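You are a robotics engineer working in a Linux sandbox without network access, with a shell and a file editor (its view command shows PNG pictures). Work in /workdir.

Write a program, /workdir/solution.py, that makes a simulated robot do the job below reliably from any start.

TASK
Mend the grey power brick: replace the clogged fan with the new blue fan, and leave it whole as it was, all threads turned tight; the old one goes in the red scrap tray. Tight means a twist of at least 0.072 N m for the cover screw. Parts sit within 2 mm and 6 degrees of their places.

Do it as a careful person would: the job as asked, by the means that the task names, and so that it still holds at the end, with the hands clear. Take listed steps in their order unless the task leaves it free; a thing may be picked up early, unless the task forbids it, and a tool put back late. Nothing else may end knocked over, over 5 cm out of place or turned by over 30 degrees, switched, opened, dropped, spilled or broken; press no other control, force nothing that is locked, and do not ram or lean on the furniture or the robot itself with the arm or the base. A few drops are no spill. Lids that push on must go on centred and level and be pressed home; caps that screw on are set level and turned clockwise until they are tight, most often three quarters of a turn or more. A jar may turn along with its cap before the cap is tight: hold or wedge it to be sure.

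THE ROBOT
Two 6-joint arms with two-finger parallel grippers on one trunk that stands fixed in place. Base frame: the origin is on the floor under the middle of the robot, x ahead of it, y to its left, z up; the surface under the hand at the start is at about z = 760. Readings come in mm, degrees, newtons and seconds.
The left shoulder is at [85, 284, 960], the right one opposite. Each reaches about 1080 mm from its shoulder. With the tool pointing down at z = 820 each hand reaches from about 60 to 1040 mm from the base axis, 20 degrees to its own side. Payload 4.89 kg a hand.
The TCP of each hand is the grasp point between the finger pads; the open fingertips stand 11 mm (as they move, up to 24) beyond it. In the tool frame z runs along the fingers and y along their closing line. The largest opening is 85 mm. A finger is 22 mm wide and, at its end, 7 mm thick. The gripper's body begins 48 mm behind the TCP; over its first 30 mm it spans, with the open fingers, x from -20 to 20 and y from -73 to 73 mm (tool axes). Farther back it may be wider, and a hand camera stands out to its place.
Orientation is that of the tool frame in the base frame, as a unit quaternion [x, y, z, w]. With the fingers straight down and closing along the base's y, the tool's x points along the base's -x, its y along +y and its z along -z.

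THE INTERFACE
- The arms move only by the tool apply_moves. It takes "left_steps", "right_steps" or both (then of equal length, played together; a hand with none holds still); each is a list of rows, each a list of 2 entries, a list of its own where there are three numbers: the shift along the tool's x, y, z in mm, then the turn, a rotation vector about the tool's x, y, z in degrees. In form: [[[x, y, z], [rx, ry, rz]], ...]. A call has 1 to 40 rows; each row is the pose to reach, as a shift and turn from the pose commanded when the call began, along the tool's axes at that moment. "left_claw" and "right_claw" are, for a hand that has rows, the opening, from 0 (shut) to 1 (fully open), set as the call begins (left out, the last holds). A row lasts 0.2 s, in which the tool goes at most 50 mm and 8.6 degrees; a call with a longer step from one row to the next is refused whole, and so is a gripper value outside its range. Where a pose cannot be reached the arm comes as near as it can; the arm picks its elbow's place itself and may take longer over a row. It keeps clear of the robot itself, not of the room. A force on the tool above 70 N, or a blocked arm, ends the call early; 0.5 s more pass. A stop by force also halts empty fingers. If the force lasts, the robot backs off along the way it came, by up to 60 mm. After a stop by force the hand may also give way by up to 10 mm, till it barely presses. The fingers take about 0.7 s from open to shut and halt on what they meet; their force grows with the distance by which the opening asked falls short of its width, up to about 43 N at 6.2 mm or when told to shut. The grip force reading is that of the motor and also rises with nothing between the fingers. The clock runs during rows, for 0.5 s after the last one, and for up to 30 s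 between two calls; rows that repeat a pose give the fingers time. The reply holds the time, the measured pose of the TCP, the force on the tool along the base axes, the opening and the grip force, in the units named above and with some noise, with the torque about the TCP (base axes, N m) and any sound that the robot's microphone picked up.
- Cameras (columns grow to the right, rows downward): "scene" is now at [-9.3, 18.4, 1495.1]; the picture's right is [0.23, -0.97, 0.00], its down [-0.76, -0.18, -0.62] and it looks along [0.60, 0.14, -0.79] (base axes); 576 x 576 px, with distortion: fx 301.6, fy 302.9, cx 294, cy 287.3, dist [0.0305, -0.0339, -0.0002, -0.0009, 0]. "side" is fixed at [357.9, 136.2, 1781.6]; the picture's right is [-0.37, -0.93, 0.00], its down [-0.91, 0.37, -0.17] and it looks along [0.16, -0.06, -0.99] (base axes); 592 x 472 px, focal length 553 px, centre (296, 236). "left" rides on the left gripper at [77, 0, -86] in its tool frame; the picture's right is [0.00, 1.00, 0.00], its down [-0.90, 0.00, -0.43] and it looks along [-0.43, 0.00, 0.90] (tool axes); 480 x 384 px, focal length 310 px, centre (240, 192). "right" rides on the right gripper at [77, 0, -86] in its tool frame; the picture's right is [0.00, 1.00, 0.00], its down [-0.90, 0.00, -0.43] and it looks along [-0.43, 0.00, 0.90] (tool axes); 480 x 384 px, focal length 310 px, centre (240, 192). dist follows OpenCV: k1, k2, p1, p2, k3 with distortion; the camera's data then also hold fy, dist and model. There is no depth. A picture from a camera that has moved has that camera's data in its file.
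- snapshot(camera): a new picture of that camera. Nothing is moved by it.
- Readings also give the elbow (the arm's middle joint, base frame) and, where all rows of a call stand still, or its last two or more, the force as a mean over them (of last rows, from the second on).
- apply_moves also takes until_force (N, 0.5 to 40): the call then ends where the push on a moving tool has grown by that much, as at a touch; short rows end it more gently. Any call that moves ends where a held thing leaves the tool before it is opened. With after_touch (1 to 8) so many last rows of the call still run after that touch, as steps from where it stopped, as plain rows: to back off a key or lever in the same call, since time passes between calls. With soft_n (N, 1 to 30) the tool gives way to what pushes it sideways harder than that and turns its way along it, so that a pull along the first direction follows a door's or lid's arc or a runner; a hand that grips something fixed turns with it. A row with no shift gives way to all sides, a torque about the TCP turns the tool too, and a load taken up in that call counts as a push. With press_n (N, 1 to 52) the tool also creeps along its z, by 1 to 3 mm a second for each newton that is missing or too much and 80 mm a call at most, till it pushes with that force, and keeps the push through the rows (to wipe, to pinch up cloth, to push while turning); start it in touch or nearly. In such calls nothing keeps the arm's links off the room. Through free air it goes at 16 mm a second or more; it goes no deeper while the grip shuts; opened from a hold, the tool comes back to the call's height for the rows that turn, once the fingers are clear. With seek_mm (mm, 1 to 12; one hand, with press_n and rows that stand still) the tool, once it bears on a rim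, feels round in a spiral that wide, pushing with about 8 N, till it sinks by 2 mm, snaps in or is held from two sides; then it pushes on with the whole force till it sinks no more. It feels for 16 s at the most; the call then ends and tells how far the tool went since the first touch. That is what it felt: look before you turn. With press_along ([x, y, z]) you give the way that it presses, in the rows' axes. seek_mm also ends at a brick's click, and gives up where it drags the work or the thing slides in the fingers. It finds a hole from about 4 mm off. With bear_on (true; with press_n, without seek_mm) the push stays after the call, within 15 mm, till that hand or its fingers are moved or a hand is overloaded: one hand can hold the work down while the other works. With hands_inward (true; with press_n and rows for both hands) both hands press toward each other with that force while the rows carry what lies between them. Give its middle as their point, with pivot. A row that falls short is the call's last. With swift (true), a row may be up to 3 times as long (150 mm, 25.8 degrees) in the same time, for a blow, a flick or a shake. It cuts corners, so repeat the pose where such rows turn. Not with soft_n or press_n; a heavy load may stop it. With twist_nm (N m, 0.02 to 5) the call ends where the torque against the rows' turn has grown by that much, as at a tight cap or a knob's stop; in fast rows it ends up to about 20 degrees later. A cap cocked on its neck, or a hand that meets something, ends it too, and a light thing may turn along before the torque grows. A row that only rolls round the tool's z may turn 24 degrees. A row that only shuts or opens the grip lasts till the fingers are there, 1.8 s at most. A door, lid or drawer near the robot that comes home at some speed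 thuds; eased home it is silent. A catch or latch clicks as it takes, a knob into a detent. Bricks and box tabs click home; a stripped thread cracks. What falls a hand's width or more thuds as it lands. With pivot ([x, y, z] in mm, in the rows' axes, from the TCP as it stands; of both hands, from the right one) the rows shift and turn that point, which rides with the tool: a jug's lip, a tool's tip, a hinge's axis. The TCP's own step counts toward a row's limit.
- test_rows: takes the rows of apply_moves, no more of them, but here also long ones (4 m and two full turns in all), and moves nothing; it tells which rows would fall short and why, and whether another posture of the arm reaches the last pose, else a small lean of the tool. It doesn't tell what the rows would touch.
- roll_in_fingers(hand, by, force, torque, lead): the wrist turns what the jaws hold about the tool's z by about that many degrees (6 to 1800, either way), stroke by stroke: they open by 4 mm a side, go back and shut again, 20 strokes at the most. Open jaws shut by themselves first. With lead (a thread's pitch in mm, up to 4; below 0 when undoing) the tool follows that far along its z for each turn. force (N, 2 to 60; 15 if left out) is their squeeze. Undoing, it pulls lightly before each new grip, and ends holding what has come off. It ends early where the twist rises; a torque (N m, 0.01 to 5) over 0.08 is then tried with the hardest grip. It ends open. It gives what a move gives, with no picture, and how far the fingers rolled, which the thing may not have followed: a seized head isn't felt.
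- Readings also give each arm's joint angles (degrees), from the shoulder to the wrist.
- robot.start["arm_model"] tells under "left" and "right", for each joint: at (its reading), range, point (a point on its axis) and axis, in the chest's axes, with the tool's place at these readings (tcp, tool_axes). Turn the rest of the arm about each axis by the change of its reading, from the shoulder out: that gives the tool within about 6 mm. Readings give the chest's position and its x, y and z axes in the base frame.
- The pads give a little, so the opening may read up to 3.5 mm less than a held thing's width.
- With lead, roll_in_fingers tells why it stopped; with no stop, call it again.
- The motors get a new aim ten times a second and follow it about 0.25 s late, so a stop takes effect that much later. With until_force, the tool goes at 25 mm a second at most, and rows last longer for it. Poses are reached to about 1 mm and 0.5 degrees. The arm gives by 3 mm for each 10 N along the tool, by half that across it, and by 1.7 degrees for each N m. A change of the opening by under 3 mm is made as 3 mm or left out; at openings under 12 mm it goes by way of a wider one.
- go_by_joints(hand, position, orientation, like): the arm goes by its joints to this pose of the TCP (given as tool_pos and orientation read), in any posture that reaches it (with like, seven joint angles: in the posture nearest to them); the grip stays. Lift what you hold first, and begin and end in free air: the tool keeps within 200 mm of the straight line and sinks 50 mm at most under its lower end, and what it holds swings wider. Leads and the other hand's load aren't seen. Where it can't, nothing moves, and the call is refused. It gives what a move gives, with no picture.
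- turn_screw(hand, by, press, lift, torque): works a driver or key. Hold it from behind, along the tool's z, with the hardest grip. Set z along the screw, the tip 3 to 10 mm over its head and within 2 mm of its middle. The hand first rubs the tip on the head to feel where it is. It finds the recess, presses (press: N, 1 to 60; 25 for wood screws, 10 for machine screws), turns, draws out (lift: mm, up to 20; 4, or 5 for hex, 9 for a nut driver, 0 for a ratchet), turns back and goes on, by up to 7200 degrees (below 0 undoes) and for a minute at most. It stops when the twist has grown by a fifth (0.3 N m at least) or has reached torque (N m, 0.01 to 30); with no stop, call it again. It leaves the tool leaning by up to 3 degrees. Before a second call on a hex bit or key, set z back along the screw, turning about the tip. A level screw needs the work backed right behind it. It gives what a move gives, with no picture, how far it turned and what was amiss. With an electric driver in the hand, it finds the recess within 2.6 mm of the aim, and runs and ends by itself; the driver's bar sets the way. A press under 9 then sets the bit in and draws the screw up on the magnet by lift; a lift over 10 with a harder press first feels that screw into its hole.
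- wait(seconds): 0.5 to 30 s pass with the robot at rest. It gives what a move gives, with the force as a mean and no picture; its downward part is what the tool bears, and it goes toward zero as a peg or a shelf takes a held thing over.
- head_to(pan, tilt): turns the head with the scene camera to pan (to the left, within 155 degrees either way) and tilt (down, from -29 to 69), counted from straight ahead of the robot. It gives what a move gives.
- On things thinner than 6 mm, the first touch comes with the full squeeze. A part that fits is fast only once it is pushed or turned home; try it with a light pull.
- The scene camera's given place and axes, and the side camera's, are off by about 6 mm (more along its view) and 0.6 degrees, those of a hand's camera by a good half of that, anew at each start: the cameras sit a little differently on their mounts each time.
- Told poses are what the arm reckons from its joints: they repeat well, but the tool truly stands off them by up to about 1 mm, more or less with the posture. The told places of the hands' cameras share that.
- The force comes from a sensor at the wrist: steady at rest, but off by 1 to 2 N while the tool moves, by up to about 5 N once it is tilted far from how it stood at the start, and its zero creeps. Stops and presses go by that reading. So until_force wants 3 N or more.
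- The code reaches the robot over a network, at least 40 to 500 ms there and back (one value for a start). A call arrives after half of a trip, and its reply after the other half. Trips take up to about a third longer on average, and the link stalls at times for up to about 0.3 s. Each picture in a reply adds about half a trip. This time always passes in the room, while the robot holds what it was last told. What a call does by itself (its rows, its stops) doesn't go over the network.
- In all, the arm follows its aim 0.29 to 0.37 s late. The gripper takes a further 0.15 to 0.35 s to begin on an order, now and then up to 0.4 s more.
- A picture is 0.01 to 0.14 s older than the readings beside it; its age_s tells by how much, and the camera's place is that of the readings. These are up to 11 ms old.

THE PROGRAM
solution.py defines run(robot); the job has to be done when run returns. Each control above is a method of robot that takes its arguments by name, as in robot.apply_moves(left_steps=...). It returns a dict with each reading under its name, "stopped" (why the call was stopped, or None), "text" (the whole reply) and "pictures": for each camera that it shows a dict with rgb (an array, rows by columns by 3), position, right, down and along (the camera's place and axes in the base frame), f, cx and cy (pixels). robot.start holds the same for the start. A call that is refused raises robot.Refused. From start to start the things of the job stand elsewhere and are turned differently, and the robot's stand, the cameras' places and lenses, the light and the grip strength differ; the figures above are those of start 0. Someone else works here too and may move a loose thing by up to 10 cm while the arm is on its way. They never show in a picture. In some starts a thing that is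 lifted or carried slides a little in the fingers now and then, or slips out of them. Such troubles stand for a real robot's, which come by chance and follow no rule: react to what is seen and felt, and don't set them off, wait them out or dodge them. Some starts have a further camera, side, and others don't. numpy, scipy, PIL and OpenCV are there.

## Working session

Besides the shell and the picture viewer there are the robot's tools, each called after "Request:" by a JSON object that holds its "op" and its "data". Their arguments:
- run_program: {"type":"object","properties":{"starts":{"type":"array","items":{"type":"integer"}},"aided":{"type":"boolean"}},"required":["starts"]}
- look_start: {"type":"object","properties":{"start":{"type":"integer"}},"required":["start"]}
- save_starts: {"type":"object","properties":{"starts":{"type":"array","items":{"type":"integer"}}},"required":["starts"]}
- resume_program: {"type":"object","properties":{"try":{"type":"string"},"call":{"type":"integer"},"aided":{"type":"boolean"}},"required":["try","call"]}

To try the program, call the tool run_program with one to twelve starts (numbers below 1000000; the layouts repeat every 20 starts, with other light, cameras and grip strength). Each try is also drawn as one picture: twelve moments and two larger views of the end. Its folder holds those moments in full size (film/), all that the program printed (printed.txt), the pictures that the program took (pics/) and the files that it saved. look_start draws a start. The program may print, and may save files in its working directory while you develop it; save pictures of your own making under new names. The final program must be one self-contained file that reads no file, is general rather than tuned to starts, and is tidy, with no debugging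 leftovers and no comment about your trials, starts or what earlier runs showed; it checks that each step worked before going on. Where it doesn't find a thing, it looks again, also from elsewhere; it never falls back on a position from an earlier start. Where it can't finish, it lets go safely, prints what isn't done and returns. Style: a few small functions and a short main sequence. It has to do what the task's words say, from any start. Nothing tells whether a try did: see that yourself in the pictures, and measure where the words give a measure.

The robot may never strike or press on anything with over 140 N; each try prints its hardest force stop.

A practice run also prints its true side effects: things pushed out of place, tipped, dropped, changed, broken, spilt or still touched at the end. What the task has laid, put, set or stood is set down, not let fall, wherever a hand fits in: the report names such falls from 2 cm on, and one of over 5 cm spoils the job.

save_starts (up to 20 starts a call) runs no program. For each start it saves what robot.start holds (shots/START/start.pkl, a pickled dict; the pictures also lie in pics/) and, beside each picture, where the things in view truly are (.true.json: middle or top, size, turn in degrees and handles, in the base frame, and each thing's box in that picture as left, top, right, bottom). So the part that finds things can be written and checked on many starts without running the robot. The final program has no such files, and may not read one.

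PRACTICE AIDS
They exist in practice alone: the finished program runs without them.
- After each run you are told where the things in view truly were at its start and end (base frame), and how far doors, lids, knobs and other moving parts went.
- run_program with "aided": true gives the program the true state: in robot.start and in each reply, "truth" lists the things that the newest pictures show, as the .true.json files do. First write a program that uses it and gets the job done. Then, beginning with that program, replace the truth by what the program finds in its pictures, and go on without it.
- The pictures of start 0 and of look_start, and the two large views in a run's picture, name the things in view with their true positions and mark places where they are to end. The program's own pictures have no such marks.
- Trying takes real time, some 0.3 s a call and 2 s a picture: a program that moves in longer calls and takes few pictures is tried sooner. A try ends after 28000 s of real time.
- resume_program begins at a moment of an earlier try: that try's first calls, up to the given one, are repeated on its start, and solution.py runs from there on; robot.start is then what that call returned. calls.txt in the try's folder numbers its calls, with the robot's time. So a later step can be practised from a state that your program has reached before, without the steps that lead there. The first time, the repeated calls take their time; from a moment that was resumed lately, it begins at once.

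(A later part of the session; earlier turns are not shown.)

```bash
cd /workdir && ls && wc -l src/* && cat src/a_vision.py
```

```text
dev
pics
runs
shots
solution.py
src
start0
  357 src/a_vision.py
  207 src/b_hand.py
  548 src/c_job.py
   87 src/z_dev.py
 1199 total
"""Replace the clogged fan of the grey power brick. Lengths are in mm, angles in degrees.

A part's pose is [x, y, z, yaw, pitch, roll] of the middle of its top face.
"""
from collections import namedtuple
from contextlib import suppress
from itertools import product

import cv2
import numpy as np
from scipy.optimize import least_squares
from scipy.spatial.transform import Rotation

# ---------------------------------------------------------------- the parts

# A rounded rectangle on a part's top. Its edge is "flat" (seen from all sides), "rim" or "hole"
# (true only where the wall below it faces away from the camera) or None (too vague to measure).
Patch = namedtuple("Patch", "colour half corner edge at", defaults=(None, (0, 0)))
# period: the turn after which it looks alike; depth: how far below its top the fingertips grip;
# seat: where its top belongs, from the middle of the brick's foot, with x toward the fan's end;
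# text: an inked and a blank patch that tell which way round it lies.
Model = namedtuple("Model", "name size height period patches depth seat text", defaults=(None,) * 3)

WOOD, GREY, PAPER = (140, 60, 8), (112, 114, 116), (178, 175, 162)
DARK, BLACK = (38, 38, 38), (14, 14, 16)
SCREWS = [(76, 20), (-76, -20), (76, -20), (-76, 20)]


def disc(colour, radius, edge=None, at=(0, 0)):
    return Patch(colour, (radius, radius), radius, edge, at)


def fan_model(name, frame, blades):
    holes = [disc(BLACK, 1.9, "flat", at) for at in product((16, -16), repeat=2)]
    patches = [Patch(frame, (20, 20), 3, "rim"), disc(blades, 17.5), disc(PAPER, 7.85, "flat"), *holes]
    text = Patch(BLACK, (4.5, 1), 0, at=(0, 2)), Patch(PAPER, (2.5, 0.5), 0, at=(0, 5.3))
    return Model(name, (40, 40), 10, 90, patches, 8.7, (35.5, 0, 40), text)


COVER = Model("cover", (170, 58), 21, 180, [
    Patch(GREY, (85, 29), 4, "rim"), Patch(PAPER, (48, 20), 0, "flat"), Patch((140, 138, 130), (44, 16), 0)],
    10, (0, 0, 48), (Patch(BLACK, (16, 4), 0, at=(-27, 13)), Patch(PAPER, (7, 4), 0, at=(0, 13))))
BRICK = COVER._replace(name="power brick", height=48, depth=40)
CASE = Model("open case", (170, 58), 29.7, 360, [
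    Patch(GREY, (85, 29), 4, "rim"), Patch((35, 38, 35), (82, 26), 1.5, "flat"),
    Patch((140, 115, 30), (11, 14), 2, at=(-8, 0)), disc(PAPER, 7, at=(-40, -8)),
    *[disc(GREY, 5.3, "flat", at) for at in SCREWS], *[disc(BLACK, 2.5, "flat", at) for at in SCREWS]],
    seat=(0, 0, 29.7))
HOOD = Model("fan hood", (78, 45), 8.5, 360, [
    Patch(DARK, (9, 15), 0, "rim", (-30, 0)), Patch(DARK, (22.9, 22.6), 1.5, "rim"),
    disc((100, 42, 8), 15.8, "hole")], 6.5, (36.3, 0, 44.6))
OLD_FAN = fan_model("clogged fan", (45, 42, 38), (62, 52, 42))
NEW_FAN = fan_model("new fan", (28, 55, 118), (105, 105, 110))
TRAY = Model("scrap tray", (110, 85), 22, 180, [Patch((120, 26, 26), (55, 42.5), 6)])


# ---------------------------------------------------------------- seeing

def wrap(angle, period=360):
    return (angle + period / 2) % period - period / 2


def heading(yaw):
    return np.array([np.cos(np.radians(yaw)), np.sin(np.radians(yaw)), 0.0])


def attitude(pose):
    return Rotation.from_euler("ZYX", pose[3:], degrees=True)


def place(pose, points):
    """Base-frame places of points given in a part's own frame."""
    return pose[:3] + np.asarray(points, float) @ attitude(pose).as_matrix().T


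def local(pose, points):
    """Base-frame points in a part's own frame."""
    return (points - pose[:3]) @ attitude(pose).as_matrix()


def level(position, yaw):
    return np.array([*position, yaw, 0, 0], float)


def apart(a, b):
    """The distance on the desk's plane."""
    return np.hypot(a[..., 0] - b[..., 0], a[..., 1] - b[..., 1])


def best_of(fits):
    return max(fits, key=lambda fit: fit[0])


def project(picture, points):
    offset = points - picture["position"]
    depth = np.maximum(offset @ picture["along"], 1.0)
    x, y = offset @ picture["right"] / depth, offset @ picture["down"] / depth
    if "dist" in picture:
        k1, k2, p1, p2, k3 = picture["dist"]
        r2 = np.minimum(x * x + y * y, 2.2)
        gain = 1 + r2 * (k1 + r2 * (k2 + r2 * k3))
        x, y = (x * gain + 2 * p1 * x * y + p2 * (r2 + 2 * x * x),
                y * gain + p1 * (r2 + 2 * y * y) + 2 * p2 * x * y)
    return np.stack([picture["cx"] + picture["f"] * x,
                     picture["cy"] + picture.get("fy", picture["f"]) * y], -1)


def remount(picture, mount):
    """The picture with its camera shifted and turned by mount, along the camera's own axes."""
    axes = np.column_stack([picture["right"], picture["down"], picture["along"]])
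    right, down, along = (axes @ Rotation.from_rotvec(mount[3:], degrees=True).as_matrix()).T
    return dict(picture, position=picture["position"] + axes @ mount[:3],
                right=right, down=down, along=along)


def colours(picture, points):
    """The colours seen at these points; mid grey outside the picture."""
    pixels = project(picture, points).astype(np.float32)
    return cv2.remap(np.float32(picture["rgb"]), pixels[..., 0], pixels[..., 1], cv2.INTER_CUBIC,
                     borderValue=(70, 60, 50)).clip(0, 255)


def grid(half_x, half_y, step):
    nx, ny = round(half_x / step), round(half_y / step)
    x, y = np.meshgrid(np.arange(-nx, nx + 1) * step, np.arange(-ny, ny + 1) * step)
    return np.stack([x, y, np.zeros(x.shape)], -1)


def features(rgb):
    """Two tints and a brightness that depend little on the light."""
    red, green, blue = np.moveaxis(np.asarray(rgb, np.float32), -1, 0)
    total = red + green + blue + 20
    return np.stack([(red - blue) / total, 1.6 * (green - blue) / total - 0.4 * (red - blue) / total,
                     0.45 * np.log(total)], -1)


def inside(patch, points):
    """How deep the points lie inside the patch."""
    q = np.abs(points[..., :2] - patch.at) - patch.half + patch.corner
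    return patch.corner - np.linalg.norm(np.maximum(q, 0), axis=-1) - np.minimum(q.max(-1), 0)


def paint(model, points, blur):
    rgb = np.zeros(points.shape) + WOOD
    for patch in model.patches:
        rgb += (patch.colour - rgb) * np.clip(0.5 + inside(patch, points) / blur, 0, 1)[..., None]
    return rgb


def match(picture, model, around, radius, swing=180):
    """The best likeness of the model within radius and swing of a pose: (score, pose)."""
    step = model.size[1] / 30 + np.linalg.norm(around[:3] - picture["position"]) / picture["f"] / 2
    half = np.array(model.size) / 2 + 4 + model.size[1] / 13
    pattern = features(paint(model, grid(*half, step), 2 * step))
    tint = pattern.mean((0, 1))
    pattern -= tint
    reach = radius + np.hypot(*half)
    view = features(colours(picture, around[:3] + grid(reach, reach, step)))
    size = 2 * np.round((half + radius) / step).astype(int) + 1
    rows, columns = pattern.shape[:2]
    swing, turn = min(swing, model.period / 2), min(np.degrees(1.6 * step / half.max()), 11)
    best = (-1.0, around)
    for yaw in around[3] + np.linspace(-swing, swing, 2 * int(np.ceil(swing / turn)) + 1):
        axes = np.column_stack([heading(yaw), heading(yaw + 90)])[:2]
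        warp = np.column_stack([axes, len(view) // 2 - axes @ (size // 2)])
        turned = cv2.warpAffine(view, warp, tuple(size), flags=cv2.INTER_LINEAR | cv2.WARP_INVERSE_MAP,
                                borderMode=cv2.BORDER_REPLICATE)
        shared = cv2.matchTemplate(turned, pattern, cv2.TM_CCORR) / (rows * columns)
        mean, square = (cv2.blur(a, (columns, rows))[rows // 2:-(rows // 2), columns // 2:-(columns // 2)]
                        for a in (turned, turned ** 2))
        spread = (square - mean ** 2).sum(-1) + (pattern ** 2).sum(-1).mean()
        score = 2 * shared / (spread + ((mean - tint)[..., :2] ** 2).sum(-1))
        _, top, _, where = cv2.minMaxLoc(score)
        if top > best[0]:
            shift = axes @ (np.array(where) - np.array(score.shape[::-1]) // 2) * step
            best = (top, level([*(around[:2] + shift), around[2]], yaw))
    return best


def outline(model):
    """Points along the model's edges, with normals, colour steps and the side their wall faces."""
    points, normals, walls = [], [], []
    for patch in model.patches:
        if patch.edge is None:
            continue
        straight = np.array(patch.half) - patch.corner
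        arc = int(np.ceil(patch.corner * 1.5)) if patch.corner == min(patch.half) else 0
        for side in range(4):
            out, along = heading(90 * side), heading(90 * side + 90)
            middle, length = np.array([*patch.at, 0]), straight[(side + 1) % 2]
            spots = [(out * patch.half[side % 2] + along * t, out)
                     for t in np.arange(1 - length, length, 2.0)]
            spots += [(heading(a) * patch.corner, heading(a))
                      for a in 90 * (side + np.arange(arc) / max(arc, 1))]
            points += [middle + spot for spot, _ in spots]
            normals += [normal for _, normal in spots]
            walls += [{"flat": 0, "rim": 1, "hole": -1}[patch.edge]] * len(spots)
    points, normals, walls = np.array(points), np.array(normals), np.array(walls)
    steps = paint(model, points + 0.7 * normals, 0.1) - paint(model, points - 0.7 * normals, 0.1)
    contrast = np.linalg.norm(steps, axis=1)
    keep = contrast > 25
    return points[keep], normals[keep], steps[keep] / contrast[keep, None], walls[keep]


def trace(picture, model, pose, span):
    """Find the model's edges within span of where the pose puts them.

    Gives the model's points, their pixels, the directions across the edges there (toward the
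    brighter side) and the number of points that were looked for.
    """
    points, normals, steps, walls = outline(model)
    spots, across = place(pose, points), attitude(pose).apply(normals)
    rays = spots - picture["position"]
    away = (across * rays).sum(1) / np.linalg.norm(rays, axis=1)
    pixels = project(picture, spots)
    keep = (walls * away >= -0.01) & (pixels > 3).all(1)
    keep &= (pixels < np.array(picture["rgb"].shape[1::-1]) - 4).all(1)
    if keep.sum() < 12:
        return points[:0], pixels[:0], pixels[:0], len(points)
    points, spots, across, steps, pixels = (a[keep] for a in (points, spots, across, steps, pixels))
    pace = np.median(np.linalg.norm(rays, axis=1)) / picture["f"] / 2
    offsets = np.arange(-np.ceil(span / pace) - 2, np.ceil(span / pace) + 3) * pace
    profile = (colours(picture, spots[:, None] + offsets[:, None] * across[:, None]) * steps[:, None]).sum(-1)
    slope = cv2.GaussianBlur(np.gradient(profile, axis=1), (0, 0), 1.2, sigmaY=0.01)
    peak = (slope * (1 - 0.4 * (offsets / offsets[-1]) ** 2))[:, 1:-1].argmax(1) + 1
    before, top, after = (slope[np.arange(len(slope)), peak + i] for i in (-1, 0, 1))
    shift = offsets[peak] + pace * np.clip(0.5 * (after - before) / (2 * top - before - after + 1e-6), -1, 1)
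    tangent = project(picture, spots + np.cross([0, 0, 0.1], across)) - pixels
    facing = tangent[:, ::-1] * [1, -1] / np.linalg.norm(tangent, axis=1)[:, None]
    facing *= np.where(steps.sum(1) > 0, 1, -1)[:, None]
    found = (top > 1.5) & (top >= np.maximum(before, after))
    return points[found], project(picture, spots + shift[:, None] * across)[found], facing[found], keep.sum()


def misfit(picture, edges, pose, bleed):
    """Pixels between traced and modelled edges; bright areas may bleed over dark ones."""
    points, pixels, facing, _ = edges
    return ((project(picture, place(pose, points)) - pixels) * facing).sum(1) - bleed


def refine(picture, model, pose, lift=3.0, tilt=0.0, spans=(7, 7, 3.5, 1.8, 0.9)):
    """Fit the pose to the edges; its height may give by about lift, its level by about tilt.

    Gives the share of the edges that agree, and the pose.
    """
    give = np.array([30, 30, lift, 30, tilt + 1e-3, tilt + 1e-3, 0.3])
    change = np.zeros(7)
    for span in spans:
        edges = trace(picture, model, pose + (change * give)[:6], span)
        if len(edges[0]) < 12:
            return 0.0, pose

        def errors(c):
            return np.append(misfit(picture, edges, pose + (c * give)[:6], c[6] * give[6]), 0.5 * c)
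        change = least_squares(errors, change, loss="cauchy", f_scale=0.5 * span, x_scale="jac").x
    return (np.abs(errors(change)[:-7]) < 0.7).sum() / edges[3], pose + (change * give)[:6]


def measure(picture, model, guess, radius=30, swing=180):
    """The exact pose of a level part near the guess, or None; the camera may sit off along its view."""
    fits = []
    for rise in (0, 8, -8):
        score, pose = match(picture, model, guess + [0, 0, rise, 0, 0, 0], radius, swing)
        agreement, pose = refine(picture, model, pose)
        if min(score, agreement) > 0.3 and score + agreement > 0.9 and abs(pose[2] - guess[2]) < 16:
            fits.append((agreement, pose))
            if agreement > 0.7:
                break
    return best_of(fits)[1] if fits else None


def calibrate(pictures, model, pose):
    """The mount that makes one hand's pictures of a part agree best: (agreement, mount)."""
    traced = []
    for picture in pictures:
        own = measure(picture, model, pose, 18, 4)
        own = refine(picture, model, pose if own is None else own, tilt=0.5, spans=(1.8, 0.9))[1]
        traced.append(trace(picture, model, own, 0.9))

    def errors(c):
        moved = pose + [c[6], c[7], 0, c[8], 0, 0]
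        return np.concatenate([misfit(remount(picture, c[:6]), edges, moved, c[9])
                               for picture, edges in zip(pictures, traced)] + [c[:3] / 10, c[3:6]])
    change = np.zeros(10)
    for scale in (5, 0.4):
        change = least_squares(errors, change, loss="cauchy", f_scale=scale).x
    return (np.abs(errors(change)[:-6]) < 0.7).sum() / sum(edges[3] for edges in traced), change[:6]


def read_way_round(picture, model, pose):
    """The pose turned so that the part's print reads along its x."""
    def ink(turned):
        inked, blank = (colours(picture, place(turned, grid(*patch.half, 0.5) + [*patch.at, 0])).mean()
                        for patch in model.text)
        return inked / blank
    return min((level(pose[:3], pose[3] + turn) for turn in range(0, 360, model.period)), key=ink)


def match_askew(picture, model, guess):
    """The best fit of a part that may lie tilted and higher than the guess: (agreement, pose)."""
    fits = []
    for rise in range(0, 50, 12):
        pose = match(picture, model, level(guess[:3] + [0, 0, rise], guess[3]), 80, 50)[1]
        fits += [refine(picture, model, pose + [0, 0, 0, 0, *tilts], lift=10, tilt=10, spans=(5, 2.5, 1.2))
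                 for tilts in ((0, 0), (18, 0), (-18, 0), (0, 22), (0, -22))]
    fits.sort(key=lambda fit: -fit[0])
    return best_of(refine(picture, model, pose, 10, 10, (3.5, 1.8, 0.9)) for _, pose in fits[:6])


def likenesses(picture, model, around):
    """The two places in a wide picture that look most like the model, as far as they do."""
    picture = dict(picture, rgb=picture["rgb"].copy())
    for _ in range(2):
        score, pose = match(picture, model, around, 750)
        if score < 0.48:
            return
        yield pose
        cover = project(picture, place(pose, grid(*np.array(model.size) * 0.6, 4))).reshape(-1, 2)
        cv2.fillConvexPoly(picture["rgb"], cv2.convexHull(np.int32(cover)), WOOD)


class DeskMap:
    """Where the desk is bare, from the hand's pictures; each spot is taken from the steepest view."""
    STEP = 4

    def __init__(self, pictures, middle):
        self.points = middle + grid(440, 440, self.STEP)
        self.bare = np.zeros(self.points.shape[:2], bool)
        nearest = np.full(self.bare.shape, np.inf)
        for picture in pictures:
            smooth = dict(picture, rgb=cv2.GaussianBlur(picture["rgb"], (0, 0), 1.5))
            red, green, blue = np.moveaxis(colours(smooth, self.points), -1, 0)
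            wood = (red - blue > 0.55 * (red + blue + 10)) & (abs(green - blue - 0.4 * (red - blue)) < 0.24 * (red - blue))
            column, row = np.moveaxis(project(picture, self.points) - [picture["cx"], picture["cy"]], -1, 0)
            clear_of_fingers = (abs(column) < 235) & (abs(row) < 188) & ((row < 40) | (abs(column) < 80))
            distance = np.where(clear_of_fingers, apart(self.points, picture["position"]), np.inf)
            self.bare, nearest = np.where(distance < nearest, wood, self.bare), np.minimum(distance, nearest)

    def mark(self, model, pose, bare):
        """Note that a part has left this pose, or has come to lie there."""
        within = abs(local(pose, self.points)[..., :2]) < np.array(model.size) / 2 + (10 if bare else 0)
        self.bare[within.all(-1)] = bare

    def room(self, points):
        """How far these points are from anything on the desk and from its edge."""
        distance = cv2.distanceTransform(np.uint8(self.bare), cv2.DIST_L2, 5) * self.STEP
        cells = np.float32(np.atleast_2d(points)[..., :2] - self.points[0, 0, :2]) / self.STEP
        return cv2.remap(distance, cells[..., 0], cells[..., 1], cv2.INTER_LINEAR)

    def room_round(self, model, yaw):
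        """The room that would be left round a part, for each spot of the map."""
        length, width = model.size
        spine = np.linspace(-0.5, 0.5, 5) * (length - width)
        return np.min([self.room(self.points + t * heading(yaw)) for t in spine], 0) - width / 2

    def best(self, merit):
        return self.points.reshape(-1, 3)[merit.argmax()]
```

```bash
cd /workdir && cat src/b_hand.py
```

```text
# ---------------------------------------------------------------- moving

UP = np.array([0.0, 0.0, 1.0])
DESK, HIGH = 760, 1050      # roughly the desk's height, and a height that clears what stands on it


class Trouble(Exception):
    """A step could not be done."""


class Slipped(Exception):
    """A part has left the fingers; the argument is where it was last."""


def pointing(yaw, pitch=0):
    """Fingers down, the hand's camera looking toward yaw; a negative pitch leans the tips that way."""
    return Rotation.from_euler("ZY", [yaw, 180 + pitch], degrees=True)


def finger_length(opening):
    """How far the fingertips stand beyond the TCP."""
    return np.sqrt(57.15 ** 2 - (opening / 2 - 5.5) ** 2) - 32.9


class Hand:
    """One arm with its gripper and camera."""

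    def __init__(self, robot, side):
        self.robot, self.side, self.sign = robot, side, 1 if side == "left" else -1
        self.base = np.add(robot.start["chest position"], robot.start["arm_model"][side]["point"][0])
        self.reply, self.heard = robot.start, ""
        self.aim, self.pitch = self.position, 0
        self.mount, self.other = np.zeros(6), None
        self.load, self.hold = None, None       # the model of the part held, and its pose in the hand
        self.tare = 0                           # the force that was read before it was taken

    def read(self, name):
        return self.reply[f"{self.side}_{name}"]

    @property
    def position(self):
        return np.array(self.read("tool_pos"), float)

    @property
    def force(self):
        return self.read("contact_force")[2]

    @property
    def yaw(self):
        """The heading, counted on through the wrist's whole range."""
        joints = self.read("joint angles")
        across = Rotation.from_quat(self.read("orientation")).apply([0, 1, 0])
        rough = self.sign * (joints[6] - joints[0])
        return rough + wrap(np.degrees(np.arctan2(-across[0], across[1])) - rough)

    def picture(self):
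        if self.load:
            self.reply = self.robot.wait(seconds=0.5)
        return remount(self.robot.snapshot(camera=self.side)["pictures"][self.side], self.mount)

    def ahead(self, position):
        """The heading with the wrist in the middle of its range."""
        x, y = position[:2] - self.base[:2]
        return np.degrees(np.arctan2(y, x) + self.sign * np.arcsin(134 / np.hypot(x, y)))

    def nearest(self, yaw, position, period=360):
        """Of the headings that equal yaw, the easiest for the wrist."""
        return self.ahead(position) + wrap(yaw - self.ahead(position), period)

    def strain(self, yaw, position):
        """How far this heading turns the wrist; it goes to 175."""
        return abs(wrap(yaw - self.ahead(position)))

    def spare(self, position, yaw=0, pitch=0):
        """How much farther from the shoulder, or nearer to it, the tool could go."""
        wrist = position - 242 * pointing(yaw, pitch).apply(UP)
        limit = np.hypot(np.sqrt(817 ** 2 - (wrist[..., 2] - self.base[2]) ** 2) + 100, 134)
        return np.minimum(limit - apart(wrist, self.base), apart(wrist, self.base) - 260)

    def within_reach(self, position):
        """The position, drawn toward the shoulder as far as need be."""
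        out = (position - self.base) * [1, 1, 0] / apart(position, self.base)
        return position + out * min(self.spare(position) - 10, 0) * np.sign(apart(position, self.base) - 500)

    def send(self, rows, goal, opening=None, **options):
        """Play rows that end at goal, after setting the opening; tells whether they were stopped."""
        if opening is not None:
            rows, options[f"{self.side}_claw"] = [np.zeros((2, 3)), *rows], opening / 85
        options[f"{self.side}_steps"] = np.array(rows, float).tolist()
        last = self.load and self.load_pose()
        self.reply = self.robot.apply_moves(**options)
        self.heard += str(self.reply.get("heard", ""))
        stopped = self.reply["stopped"] is not None
        adrift = stopped or "press_n" in options or np.linalg.norm(self.position - goal) > 3
        trust = 1 if adrift else min(0.3 + np.linalg.norm(goal - self.aim) / 300, 1)
        self.aim = goal + trust * (self.position - goal)
        if self.load and (self.read("opening") < self.load.size[1] - 8 or "left the tool" in self.reply["text"]):
            now, self.load = self.load_pose(), None
            raise Slipped(now + (last - now) * min(25 / (apart(last, now) + 1), 0.5))
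        return stopped

    def move(self, goal, yaw=None, pitch=None, opening=None, pace=(100, 24), **options):
        """Go straight to a pose, by so many mm and degrees a row; tells whether it was stopped."""
        first, start = self.yaw, Rotation.from_quat(self.read("orientation"))
        turn = 0 if yaw is None else yaw - first
        self.pitch = self.pitch if pitch is None else pitch
        shift = start.inv().apply(goal - self.aim)
        lean = (pointing(first, self.pitch).inv() * start).as_rotvec(degrees=True)
        need = np.array([np.linalg.norm(shift), abs(turn) + np.linalg.norm(lean)])
        count = int(np.clip(np.ceil((need / pace).max()), 1, 38))
        rows = []
        for share in np.arange(1, count + 1) / count:
            target = pointing(first + share * turn, self.pitch) * Rotation.from_rotvec((1 - share) * lean, degrees=True)
            rows.append((share * shift, (start.inv() * target).as_rotvec(degrees=True)))
        if (need / count > (48, 8.4)).any():
            rows, options["swift"] = rows + rows[-1:], True
        return self.send(rows, goal, opening, **options)

    def open(self, opening):
        self.send([], self.aim, opening)

    def roll(self, by, sink, pace, **options):
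        """Shut the fingers and turn them clockwise; tells whether they were stopped."""
        count = int(np.ceil(abs(by) / pace))
        rows = [np.array([sink * UP, by * UP]) * row / count for row in range(1, count + 1)]
        return self.send(rows, self.aim - sink * UP, 0, **options)

    def fly(self, goal, yaw, pitch=0, opening=None):
        """Go to a pose in free air, high over the desk if the hand is empty and the way is long."""
        if self.load is None and apart(goal, self.aim) > 200:
            if self.aim[2] < HIGH - 20:
                self.move(self.within_reach(np.array([*self.aim[:2], HIGH])))
            self.move(self.within_reach(np.array([*goal[:2], max(goal[2], HIGH)])), yaw, pitch)
        for _ in range(3):
            if self.move(goal, yaw, pitch, opening, (30, 12) if self.load else (100, 24)):
                break
            if np.linalg.norm(self.position - goal) < 4 and abs(self.yaw - yaw) < 3:
                return
        raise Trouble(f"the {self.side} arm is blocked")

    def give_way(self, target):
        """Draw the empty hand back to its own side of a place."""
        x, y = target[:2] - self.base[:2]
        aside = self.base + 340 * heading(np.degrees(np.arctan2(y, x)) + 75 * self.sign) + 140 * UP
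        if self.load is None and apart(aside, self.aim) > 170:
            self.fly(aside, self.ahead(aside))

    def travel(self, goal, yaw, pitch=0, opening=None):
        self.other.give_way(goal)
        self.fly(goal, yaw, pitch, opening)

    def feel_down(self, z, beyond=4, pace=1):
        """Sink till the tool bears on something, but only so far beyond z; tells how far above z it is."""
        free, (x, y, _) = self.force, self.aim
        touched = self.aim[2] > z + 7 and self.move(np.array([x, y, z + 6]), pace=(5, 8), until_force=8)
        for _ in range(3):
            if touched and self.force > free - 1:
                break
            touched = self.move(np.array([x, y, z - beyond]), pace=(pace, 8), until_force=4)
            if not touched:
                break
        return self.position[2] - z

    def wiggle(self, along, across):
        """Run one small loop under a light push, so that the load finds its way into a seat."""
        rows = [[(along * np.sin(a + 1.6), across * np.sin(a), 0), (0, 0, across * np.sin(2 * a))]
                for a in np.linspace(0, 2 * np.pi, 14)]
        self.send(rows + [np.zeros((2, 3))] * 2, self.aim, press_n=3.5)

    def grip(self, model, pose, yaw, spot=None, pitch=0):
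        """Take a part across its width; tells whether the fingers have it."""
        width = model.size[1]
        spot = pose[:3] + (finger_length(width) - model.depth) * UP if spot is None else spot
        self.travel(spot - 55 * pointing(yaw, pitch).apply(UP), yaw, pitch, width + 14)
        self.tare = self.force
        if not self.move(spot, yaw, pace=(5, 8), until_force=8):
            self.open(0)
            if -4.5 < self.read("opening") - width < 2:
                self.note_load(model, pose)
                return True
        self.release(width + 14)
        return False

    def release(self, opening, back=55):
        """Open the fingers and draw them back."""
        self.load = None
        self.move(self.aim - back * pointing(self.yaw, self.pitch).apply(UP), opening=opening, pace=(25, 8))

    def note_load(self, model, pose):
        self.load = model
        self.hold = level(local(level(self.position, self.yaw), pose[:3]), pose[3] - self.yaw)

    def load_pose(self):
        return level(place(level(self.position, self.yaw), self.hold[:3]), self.yaw + self.hold[3])

    def raise_load(self, top, pace=10):
        """Lift the load till its top is at this height."""
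        self.move(np.array([*self.aim[:2], top - self.hold[2]]), pace=(pace, 8))

    def carry(self, goal):
        """Bring the load over a pose; gives the height of the TCP that would set it there."""
        yaw = self.ahead(goal) + np.clip(wrap(goal[3] - self.hold[3] - self.ahead(goal)), -170, 170)
        x, y, z = place(level(goal[:3], yaw), -self.hold[:3])
        self.travel(np.array([x, y, self.aim[2]]), yaw, self.pitch)
        return z
```

```bash
cd /workdir && cat src/c_job.py
```

```text
# ---------------------------------------------------------------- finding

class Job:
    """The hands and what is known of the workplace."""

    def __init__(self, robot):
        self.robot = robot
        self.hands = left, right = Hand(robot, "left"), Hand(robot, "right")
        left.other, right.other = right, left
        self.worker = None          # the hand that does the fine work
        self.desk, self.map = DESK, None
        self.brick = self.home = None       # the pose of the brick's foot, now and at first
        self.loose = {NEW_FAN.name: None, TRAY.name: None}      # poses of what lies on the desk
        self.fallen = {}            # where parts were last known that may lie anyhow

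    def seat(self, model):
        return level(place(self.brick, model.seat), self.brick[3])

    def on_desk(self, model, pose):
        return level([*pose[:2], self.desk + model.height], pose[3])

    def hand_for(self, pose):
        """The worker if it reaches the place well, else the hand that is nearer."""
        spare = {hand: hand.spare(pose[:3] + 70 * UP) for hand in self.hands}
        return self.worker if spare.get(self.worker, 0) > 20 else max(spare, key=spare.get)


def look(hand, pose, height):
    """A picture from the long side of a part, with the TCP at that height."""
    yaw = hand.nearest(pose[3] + 90, pose, 180)
    ahead = 42 - 0.3 * (height - pose[2] - 65)
    hand.travel(hand.within_reach(np.array([*pose[:2], height]) + ahead * heading(yaw)), yaw,
                opening=85 if hand.read("opening") < 80 else None)
    return hand.picture()


def learn_mount(hand, model, top):
    """Find from several views of a part how the hand's camera sits; tells whether they agree."""
    pictures, first = [], hand.nearest(top[3], top, 90) - 90
    first -= 90 * (first > hand.ahead(top) - 90)
    for turn, offset in ((0, (25, 0, 85)), (90, (25, 0, 85)), (180, (25, 0, 85)), (270, (25, 0, 85)),
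                         (180, (45, 55, 110)), (180, (-15, -55, 110)), (180, (25, 0, 160))):
        yaw = hand.ahead(top) + np.clip(first + turn - hand.ahead(top), -160, 160)
        hand.travel(hand.within_reach(place(level(top[:3], yaw), offset)), yaw)
        pictures.append(hand.picture())
    agreement, change = calibrate(pictures, model, top)
    if agreement > 0.45:
        hand.mount = hand.mount + change
    return agreement > 0.45


def locate(hand, model, guess, unsure=False):
    """The exact pose of a part that lies level within a hand's length of the guess, or None."""
    misses = 0
    for _ in range(6):
        if unsure or misses or model is TRAY:
            score, guess = match(look(hand, guess, HIGH), model, guess, 135)
            if score < 0.42 or model is TRAY:
                return guess if score > 0.42 else None
        pose = measure(look(hand, guess, guess[2] + 65), model, guess)
        if pose is None:
            misses += 1
            if misses + unsure > 1:
                return None
            continue
        near = apart(pose, guess) < 15 and abs(wrap(pose[3] - guess[3], model.period)) < 20
        guess, unsure, misses = level([*pose[:2], guess[2]], pose[3]), False, 0
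        if not hand.mount.any():
            learn_mount(hand, model, guess)
        elif near:
            return guess
    return None


def views(job):
    """Wide pictures of the desk, from ever new places."""
    start = job.robot.start
    yield start["pictures"]["scene"]
    pan, tilt = start["head pan, tilt"]
    for share, turn in ((0.35, 0), (0, 30), (-0.3, -30)):
        job.robot.head_to(pan=pan + turn, tilt=tilt)
        for hand in job.hands:
            own, other = (np.array([*start[f"{h.side}_tool_pos"][:2], HIGH]) for h in (hand, hand.other))
            spot = own + share * (other - own)
            spot = hand.within_reach(spot + 100 * heading(hand.ahead(spot)))
            hand.travel(spot, hand.ahead(spot), opening=85)
            yield hand.picture()
            yield job.robot.snapshot(camera="scene")["pictures"]["scene"]


def search(job, model):
    """The hand that has found the part somewhere on the desk, and its pose."""
    for picture in views(job):
        for guess in likenesses(picture, model, job.on_desk(model, level([500, 0, 0], 0))):
            hand = job.hand_for(guess)
            pose = locate(hand, model, guess, unsure=True) if hand.spare(guess[:3]) > -80 else None
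            if pose is not None:
                return hand, pose
    raise Trouble(f"the {model.name} is not to be seen")


def find(job, model, hand=None):
    """The hand that looks at a loose part, and its pose; it is looked for first where it was last."""
    pose = guess = job.loose.get(model.name)
    if guess is not None:
        hand = hand if hand and hand.spare(guess[:3] + 70 * UP) > 20 else job.hand_for(guess)
        pose = locate(hand, model, guess)
    if pose is None:
        hand, pose = search(job, model)
    job.loose[model.name] = pose
    job.map.mark(model, pose, bare=False)
    return hand, pose


def look_at_brick(job, model, hand=None):
    """Measure anew where the brick stands, by its cover or by its open case."""
    pose = locate(hand or job.worker, model, job.seat(model))
    if pose is None:
        pose = search(job, model)[1]
    if apart(pose, job.brick) > 10:
        job.map.mark(BRICK, job.brick, bare=True)
    job.brick = level([*pose[:2], job.desk], job.brick[3] + wrap(pose[3] - job.brick[3], model.period))
    job.map.mark(BRICK, job.brick, bare=False)


def survey(job):
    """Find the brick, choose the hand that faces away from its fan's end and map the desk round it."""
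    hand, top = search(job, BRICK)
    top = read_way_round(hand.picture(), BRICK, top)
    job.brick = job.home = level([*top[:2], job.desk], top[3])
    job.worker = job.hands[int(heading(top[3])[1] > 0)]
    hand, pictures = job.hand_for(top), []
    yaw = hand.ahead(top)
    for offset in ((0, 0), (90, 160), (-130, 160), (-130, -160), (90, -160)):
        spot = hand.within_reach(place(level([*top[:2], HIGH], yaw), (*offset, 0)))
        hand.travel(spot, hand.ahead(spot))
        pictures.append(hand.picture())
    job.map = DeskMap(pictures, job.brick[:3])


def get_bearings(job):
    """Feel the brick's height, and set the worker's camera right for this place."""
    hand = job.worker
    for _ in range(3):
        look_at_brick(job, BRICK)
        top = job.seat(BRICK)
        hand.travel(top[:3] + 45 * UP, hand.yaw, opening=0)
        job.desk += hand.feel_down(top[2] + finger_length(0) - 2) - 2
        job.brick[2], top[2] = job.desk, job.desk + BRICK.height
        hand.release(85, 30)
        if learn_mount(hand, BRICK, top):
            return
    raise Trouble("the views of the brick do not agree")


# ---------------------------------------------------------------- carrying

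CARRY = 48                  # loads are carried just high enough to clear the open brick
END_GRIP, END_LEAN = (79, 0, 26), -30       # where the second hand holds the case, and its lean


def free_spot(job, model, hands):
    """A roomy pose on the desk, near the brick but off the holding hand's way, that the hands reach."""
    points = job.map.points
    along, across, _ = np.moveaxis(local(job.brick, points), -1, 0)
    merit = -apart(points, job.brick)
    merit[(along > 0) & (along < 130 + model.size[0] / 2) & (abs(across) < 70 + model.size[0] / 2)] -= 1000
    for hand in hands:
        merit[hand.spare(points + 90 * UP) < 35 + 4 * abs(hand.pitch)] -= 3000
    merits = {turn: merit + 12 * np.minimum(job.map.room_round(model, job.brick[3] + turn), 42) - abs(turn) / 2
              for turn in (0, 30, -30, 60, -60, 90)}
    turn = max(merits, key=lambda t: merits[t].max())
    spot = job.map.best(merits[turn])
    if job.map.room(spot).min() < model.size[1] / 2 + 10:
        raise Trouble(f"there is no room for the {model.name}")
    return job.on_desk(model, level(spot, job.brick[3] + turn))


def lift(job, hand):
    hand.raise_load(job.desk + CARRY + hand.load.height)


def put_aside(job, hand, next_hand=None):
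    """Set the load down on bare desk."""
    model = hand.load
    for tries_left in (2, 1, 0):
        spot = free_spot(job, model, (hand, next_hand or hand))
        gap = hand.feel_down(hand.carry(spot), beyond=15)
        job.map.mark(model, spot, bare=False)
        if gap < 12 or not tries_left:
            break
        lift(job, hand)
    job.loose[model.name] = job.on_desk(model, hand.load_pose())
    hand.release(model.size[1] + 14)
    return True


def drag_clear(job, hand, model, pose):
    """Slide a part by its top to where the fingers get round it."""
    room = job.map.room_round(model, pose[3])
    shift = (job.map.best(6 * np.minimum(room, 24) - apart(job.map.points, pose)) - pose[:3]) * [1, 1, 0]
    hand.travel(pose[:3] + 65 * UP, hand.nearest(pose[3] + 90, pose, 180), opening=24)
    if hand.feel_down(pose[2] + finger_length(24)) > -3:
        hand.move(hand.aim + shift, pace=(4, 8), press_n=6)
    hand.release(24, 60)
    job.loose[model.name] = job.on_desk(model, level(pose[:3] + shift, pose[3]))


def pick_up(job, model, hand, goal):
    """Lift a part off the desk, if possible so that this hand can bring it to the goal as it lies."""
    taker, pose = find(job, model, hand)
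    if model in (NEW_FAN, COVER):
        pose = read_way_round(taker.picture(), model, pose)
    job.map.mark(model, pose, bare=True)
    job.map.mark(BRICK, job.brick, bare=False)

    def merit(turn):
        fingers = place(level(pose[:3], pose[3] + turn), [(0, side * (model.size[1] / 2 + 9), 0) for side in (1, -1)])
        strains = [taker.strain(end[3] + turn, end) for end in (pose, goal)]
        return strains[0] < 170, min(job.map.room(fingers).min(), 11), turn % 180 == 0, -max(strains)
    turn = max(range(0, 360, min(model.period, 180)), key=merit)
    if merit(turn)[1] < 6:
        return drag_clear(job, taker, model, pose)
    if not taker.grip(model, pose, taker.nearest(pose[3] + turn, pose)):
        job.fallen[model.name] = job.loose.pop(model.name)
        return None
    del job.loose[model.name]
    lift(job, taker)
    return taker


def take_out(job, model):
    """Lift a part out of the brick; the other hand holds the case while the hood is pulled off its clips."""
    hand, holder = job.worker, job.worker.other
    look_at_brick(job, BRICK if model is COVER else CASE)
    seat, end = job.seat(model), place(job.brick, END_GRIP)
    if model is HOOD:
        gripped = (holder.grip(CASE, job.seat(CASE), holder.nearest(seat[3] + 180, end), end, END_LEAN)
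                   and hand.grip(model, seat, hand.nearest(seat[3], seat), place(job.brick, (26, 0, 60)), -15))
    else:
        gripped = hand.grip(model, seat, hand.nearest(seat[3], seat, 180))
    try:
        if not gripped:
            job.fallen[model.name] = seat
            return None
        hand.raise_load(job.desk + CARRY + model.height + 9 * (model is HOOD), pace=2)
        if hand.tare - hand.force < 4:      # the case has not come along
            return hand
        hand.feel_down(seat[2] - hand.hold[2])
        hand.release(model.size[1] + 14)
    finally:
        if holder.load:
            holder.release(72, 120)
    if model is COVER:
        undo_screws(job, turns=(150,))
    return None


def rescue(job, model):
    """See how a fallen part lies, and lift it unless it lies flat on the desk or in its seat."""
    last = job.fallen.pop(model.name)
    hand = job.hand_for(last)
    agreement, pose = match_askew(look(hand, last, job.desk + 150), model, job.on_desk(model, last))
    if agreement < 0.4:
        if apart(last, job.seat(model)) > 40:
            job.loose[model.name] = job.on_desk(model, last)
        return None
    if pose[2] < job.desk + model.height + 3 and abs(pose[4:]).max() < 5:
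        job.loose[model.name] = job.on_desk(model, pose)
        return None
    if apart(pose, job.seat(model)) < 3:
        return None
    if hand.grip(model, pose, hand.nearest(pose[3], pose, min(model.period, 180))):
        hand.raise_load(max(job.desk + CARRY + model.height, pose[2] + 25))
        return hand
    drag_clear(job, hand, model, pose)
    job.fallen[model.name] = job.loose.pop(model.name)
    return None


def put_in_tray(job, hand):
    """Set the load on the tray's floor and see that it lies there."""
    model, tray = hand.load, job.loose[TRAY.name]
    yaw = hand.nearest(tray[3] + 90, tray, 180) + hand.hold[3]
    if not -2.5 < hand.feel_down(hand.carry(level([*tray[:2], job.desk + 4 + model.height], yaw))) < 10:
        lift(job, hand)
        return False
    job.fallen[model.name] = pose = hand.load_pose()
    hand.release(model.size[1] + 14)
    return (abs(local(find(job, TRAY, hand)[1], pose[:3])[:2]) < (34, 22)).all()


def measure_load(hand, picture):
    """See how the load sits in the fingers; tells whether it still sits level and at its depth."""
    model, expected = hand.load, hand.load_pose()
    agreement, pose = best_of(refine(picture, model, first, tilt=3, spans=(3.5, 1.8, 0.9))
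                              for first in (expected, match(picture, model, expected, 10, 8)[1]))
    if agreement > 0.45:
        hand.note_load(model, pose)
    return agreement > 0.45 and abs(pose[4:]).max() < 2.5 and abs(pose[2] - expected[2]) < 2


def put_on_seat(job, hand):
    """Set the load on its seat in the brick; it must sink all the way."""
    model, seat = hand.load, job.seat(hand.load)
    awkward = abs(wrap(hand.hold[3], 180)) > 20 or hand.strain(seat[3] - hand.hold[3], seat) > 168
    if awkward or not measure_load(hand, hand.picture()):
        return False
    hand.carry(seat)
    picture = hand.picture()
    if model is not COVER and refine(picture, CASE, job.seat(CASE), spans=(1.8, 0.9))[0] < 0.25:
        return False
    if not measure_load(hand, picture) and model is not HOOD:
        return False
    z = hand.carry(seat)
    gap = hand.feel_down(z, pace=0.4 if model is COVER else 1)
    for size in (0.7, 1.2, 1.7, 1.0):
        if 1.5 < gap < 9:
            hand.wiggle(size * (0.25 if model is HOOD else 1), size)
            gap = hand.position[2] - z
    if abs(gap) > (9 if model is COVER else 2.5):       # lower down, the cover's screws take hold
        lift(job, hand)
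        return False
    if model is HOOD:
        hand.move(hand.aim - 2.5 * heading(seat[3]), pace=(0.8, 8))     # its clips take with its end at the fan
    job.fallen[model.name] = seat
    hand.release(model.size[1] + 14)
    return press_hood(job) if model is HOOD else sits_right(job, model)


def sits_right(job, model):
    seat = job.seat(model)
    agreement, pose = refine(look(job.worker, seat, seat[2] + 65), model, seat, spans=(3.5, 1.8, 0.9))
    if model is not COVER:
        look_at_brick(job, CASE)
    off = local(job.seat(model), pose[:3])
    return agreement > 0.4 and np.hypot(*off[:2]) < 2 + (model is COVER) and off[2] < 3


def press_hood(job):
    """Press two corners of the hood with the fingertips till its clips snap."""
    hand, seat = job.worker, job.seat(HOOD)
    hand.move(seat[:3] + 40 * UP, hand.yaw - np.copysign(45, hand.yaw - hand.ahead(seat)), opening=36)
    hand.feel_down(seat[2] + finger_length(36))
    for force in (24, 33, 42, 52):
        if "snap" not in hand.heard:
            hand.send([np.zeros((2, 3))] * 8, hand.aim, press_n=force)
    hand.release(36, 60)
    return "snap" in hand.heard


def transfer(job, model, target=None):
    """Bring a part from wherever it is to the case, the tray or else bare desk.

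    It goes by way of the desk where one grip does not do, and is fetched again if it slips.
    """
    for _ in range(12):
        hand, goal, fallen = job.worker, job.seat(model), model.name in job.fallen
        try:
            if fallen:
                taker = rescue(job, model)
            else:
                loose = model.name in job.loose
                if target is TRAY:
                    hand, goal = find(job, TRAY)
                elif target is CASE and loose:
                    look_at_brick(job, CASE)
                taker = pick_up(job, model, hand, goal) if loose else take_out(job, model)
                hand.heard = ""
                if taker is hand and (put_in_tray(job, hand) if target is TRAY else put_aside(job, hand)
                                      if target is None else loose and put_on_seat(job, hand)):
                    job.fallen.pop(model.name, None)
                    return
            if taker and taker.load:
                put_aside(job, taker, hand)
        except Slipped as slip:
            job.fallen[model.name] = slip.args[0]
    raise Trouble(f"the {model.name} could not be put in place")


def shift_brick(job, goal):
    """Move the whole brick, just off the desk."""
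    for _ in range(5):
        hand = job.hand_for(job.brick)
        look_at_brick(job, BRICK, hand)
        if apart(job.brick, goal) < 7 and abs(wrap(job.brick[3] - goal[3])) < 4:
            return
        top = job.seat(BRICK)
        with suppress(Slipped):
            if hand.grip(BRICK, top, hand.nearest(top[3], top, 180)):
                job.map.mark(BRICK, job.brick, bare=True)
                hand.raise_load(top[2] + 7)
                hand.feel_down(hand.carry(job.on_desk(BRICK, goal)))
                job.brick = level([*hand.load_pose()[:2], job.desk], goal[3])
        hand.release(76, 65)
    raise Trouble("the brick could not be moved")


# ---------------------------------------------------------------- screws

PITCH = 0.7


class Screw:
    """A screw of the cover between the worker's fingertips; way is 1 to tighten it and -1 to undo it."""

    def __init__(self, job, corner, way):
        self.job, self.hand, self.corner, self.way = job, job.worker, corner, way
        self.spot = self.approach()

    def approach(self):
        """Set the open fingertips on the cover, round the head; gives the TCP's place."""
        for _ in range(3):
            look_at_brick(self.job, BRICK)
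            spot = place(self.job.seat(BRICK), (*self.corner, finger_length(15)))
            self.hand.travel(spot + 14 * UP, self.hand.ahead(spot) + 165 * self.way, opening=15)
            gap = self.hand.feel_down(spot[2])
            if abs(gap) < 2.5:
                return spot + gap * UP
            self.let_go()
        raise Trouble("the fingers do not get round a screw")

    def let_go(self):
        self.hand.release(15, 25)

    def held(self):
        return 4 < self.hand.read("opening") < 12

    def stroke(self, by, pace, gap=0.5, **options):
        """Grip the head anew, by gap over the cover, and turn it; tells whether the twist stopped it."""
        self.hand.move(self.spot + gap * UP, self.hand.ahead(self.spot) + 165 * self.way, opening=15)
        stopped = self.hand.roll(by * self.way, PITCH * by * self.way / 360, pace, **options)
        if not self.held():
            self.let_go()
            self.spot = self.approach()
        return stopped and self.held()

    def comes_up(self):
        """Tell by a light pull whether the screw is out of its thread."""
        hand, spot = self.hand, self.hand.aim
        hand.move(spot + 2.5 * UP)
        pulling, held = hand.force, self.held()
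        hand.move(spot)
        hand.open(15)
        return held and hand.force - pulling < 1.4


def undo_screw(job, corner, turns):
    """Turn a screw back by these angles, then by short strokes till it is out of its thread."""
    screw = Screw(job, corner, -1)
    for by in turns:
        screw.stroke(by, 24)
    for _ in range(14):
        if screw.comes_up():
            return screw.let_go()
        screw.stroke(150, 24)
    raise Trouble("a screw does not come undone")


def tighten_screw(job, corner):
    """Run a screw down, slowly near its seat, till it stands a good twist; then nip it up."""
    screw = Screw(job, corner, 1)
    for _ in range(4):
        screw.stroke(330, 24, gap=1.3, twist_nm=0.07)       # the thread draws the fingers down
    for _ in range(18):
        if screw.stroke(110, 3, twist_nm=0.06) and screw.stroke(25, 1, twist_nm=0.085):
            for _ in range(3):      # the pads may slip before the twist is reached
                if screw.stroke(45, 3, twist_nm=0.15):
                    break
            return screw.let_go()
    raise Trouble("a screw does not get tight")


# ---------------------------------------------------------------- the job

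def make_room(job):
    """Move the brick, as little as will do, to where both hands can work on it."""
    def spare(feet):
        def at(point):
            return feet + place(level([0, 0, 0], job.brick[3]), point)
        reaches = [job.worker.spare(at((*corner, 72))) for corner in SCREWS]
        return np.min(reaches + [job.worker.other.spare(at(END_GRIP), job.brick[3] + 180, END_LEAN)], 0)
    if spare(job.brick[:3]) < 12:
        job.map.mark(BRICK, job.brick, bare=True)
        merit = (10 * np.minimum(spare(job.map.points), 18) - apart(job.map.points, job.brick)
                 + 4 * np.minimum(job.map.room_round(BRICK, job.brick[3]), 22))
        shift_brick(job, level(job.map.best(merit), job.brick[3]))


def undo_screws(job, turns=(330,) * 5):
    for corner in SCREWS:
        undo_screw(job, corner, turns)


def open_up(job):
    transfer(job, COVER)
    transfer(job, HOOD)


def scrap_old_fan(job):
    transfer(job, OLD_FAN, TRAY)


def fit_new_fan(job):
    transfer(job, NEW_FAN, CASE)


def close_up(job):
    transfer(job, HOOD, CASE)
    transfer(job, COVER, CASE)


def tighten_screws(job):
    for corner in SCREWS:
        tighten_screw(job, corner)


def put_brick_back(job):
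    if apart(job.brick, job.home) > 15 or abs(wrap(job.brick[3] - job.home[3])) > 10:
        shift_brick(job, job.home)


def clear_hands(job):
    """Set down whatever is held, let go and rise."""
    for hand in job.hands:
        with suppress(Slipped, job.robot.Refused):
            if hand.load:
                hand.feel_down(job.desk + hand.load.height - hand.hold[2])
            if hand.aim[2] < HIGH - 20:
                hand.release(min(hand.read("opening") + 14, 85), 40)
                hand.move(hand.within_reach(np.array([*hand.aim[:2], HIGH])))


STEPS = [survey, make_room, get_bearings, undo_screws, open_up, scrap_old_fan, fit_new_fan, close_up,
         tighten_screws, put_brick_back]


def run(robot):
    job, to_do = Job(robot), list(STEPS)
    try:
        while to_do:
            to_do[0](job)
            del to_do[0]
    except (Trouble, Slipped, robot.Refused) as trouble:
        print(f"Stopped because {trouble}. Not done:", ", ".join(s.__name__.replace("_", " ") for s in to_do))
    clear_hands(job)
```

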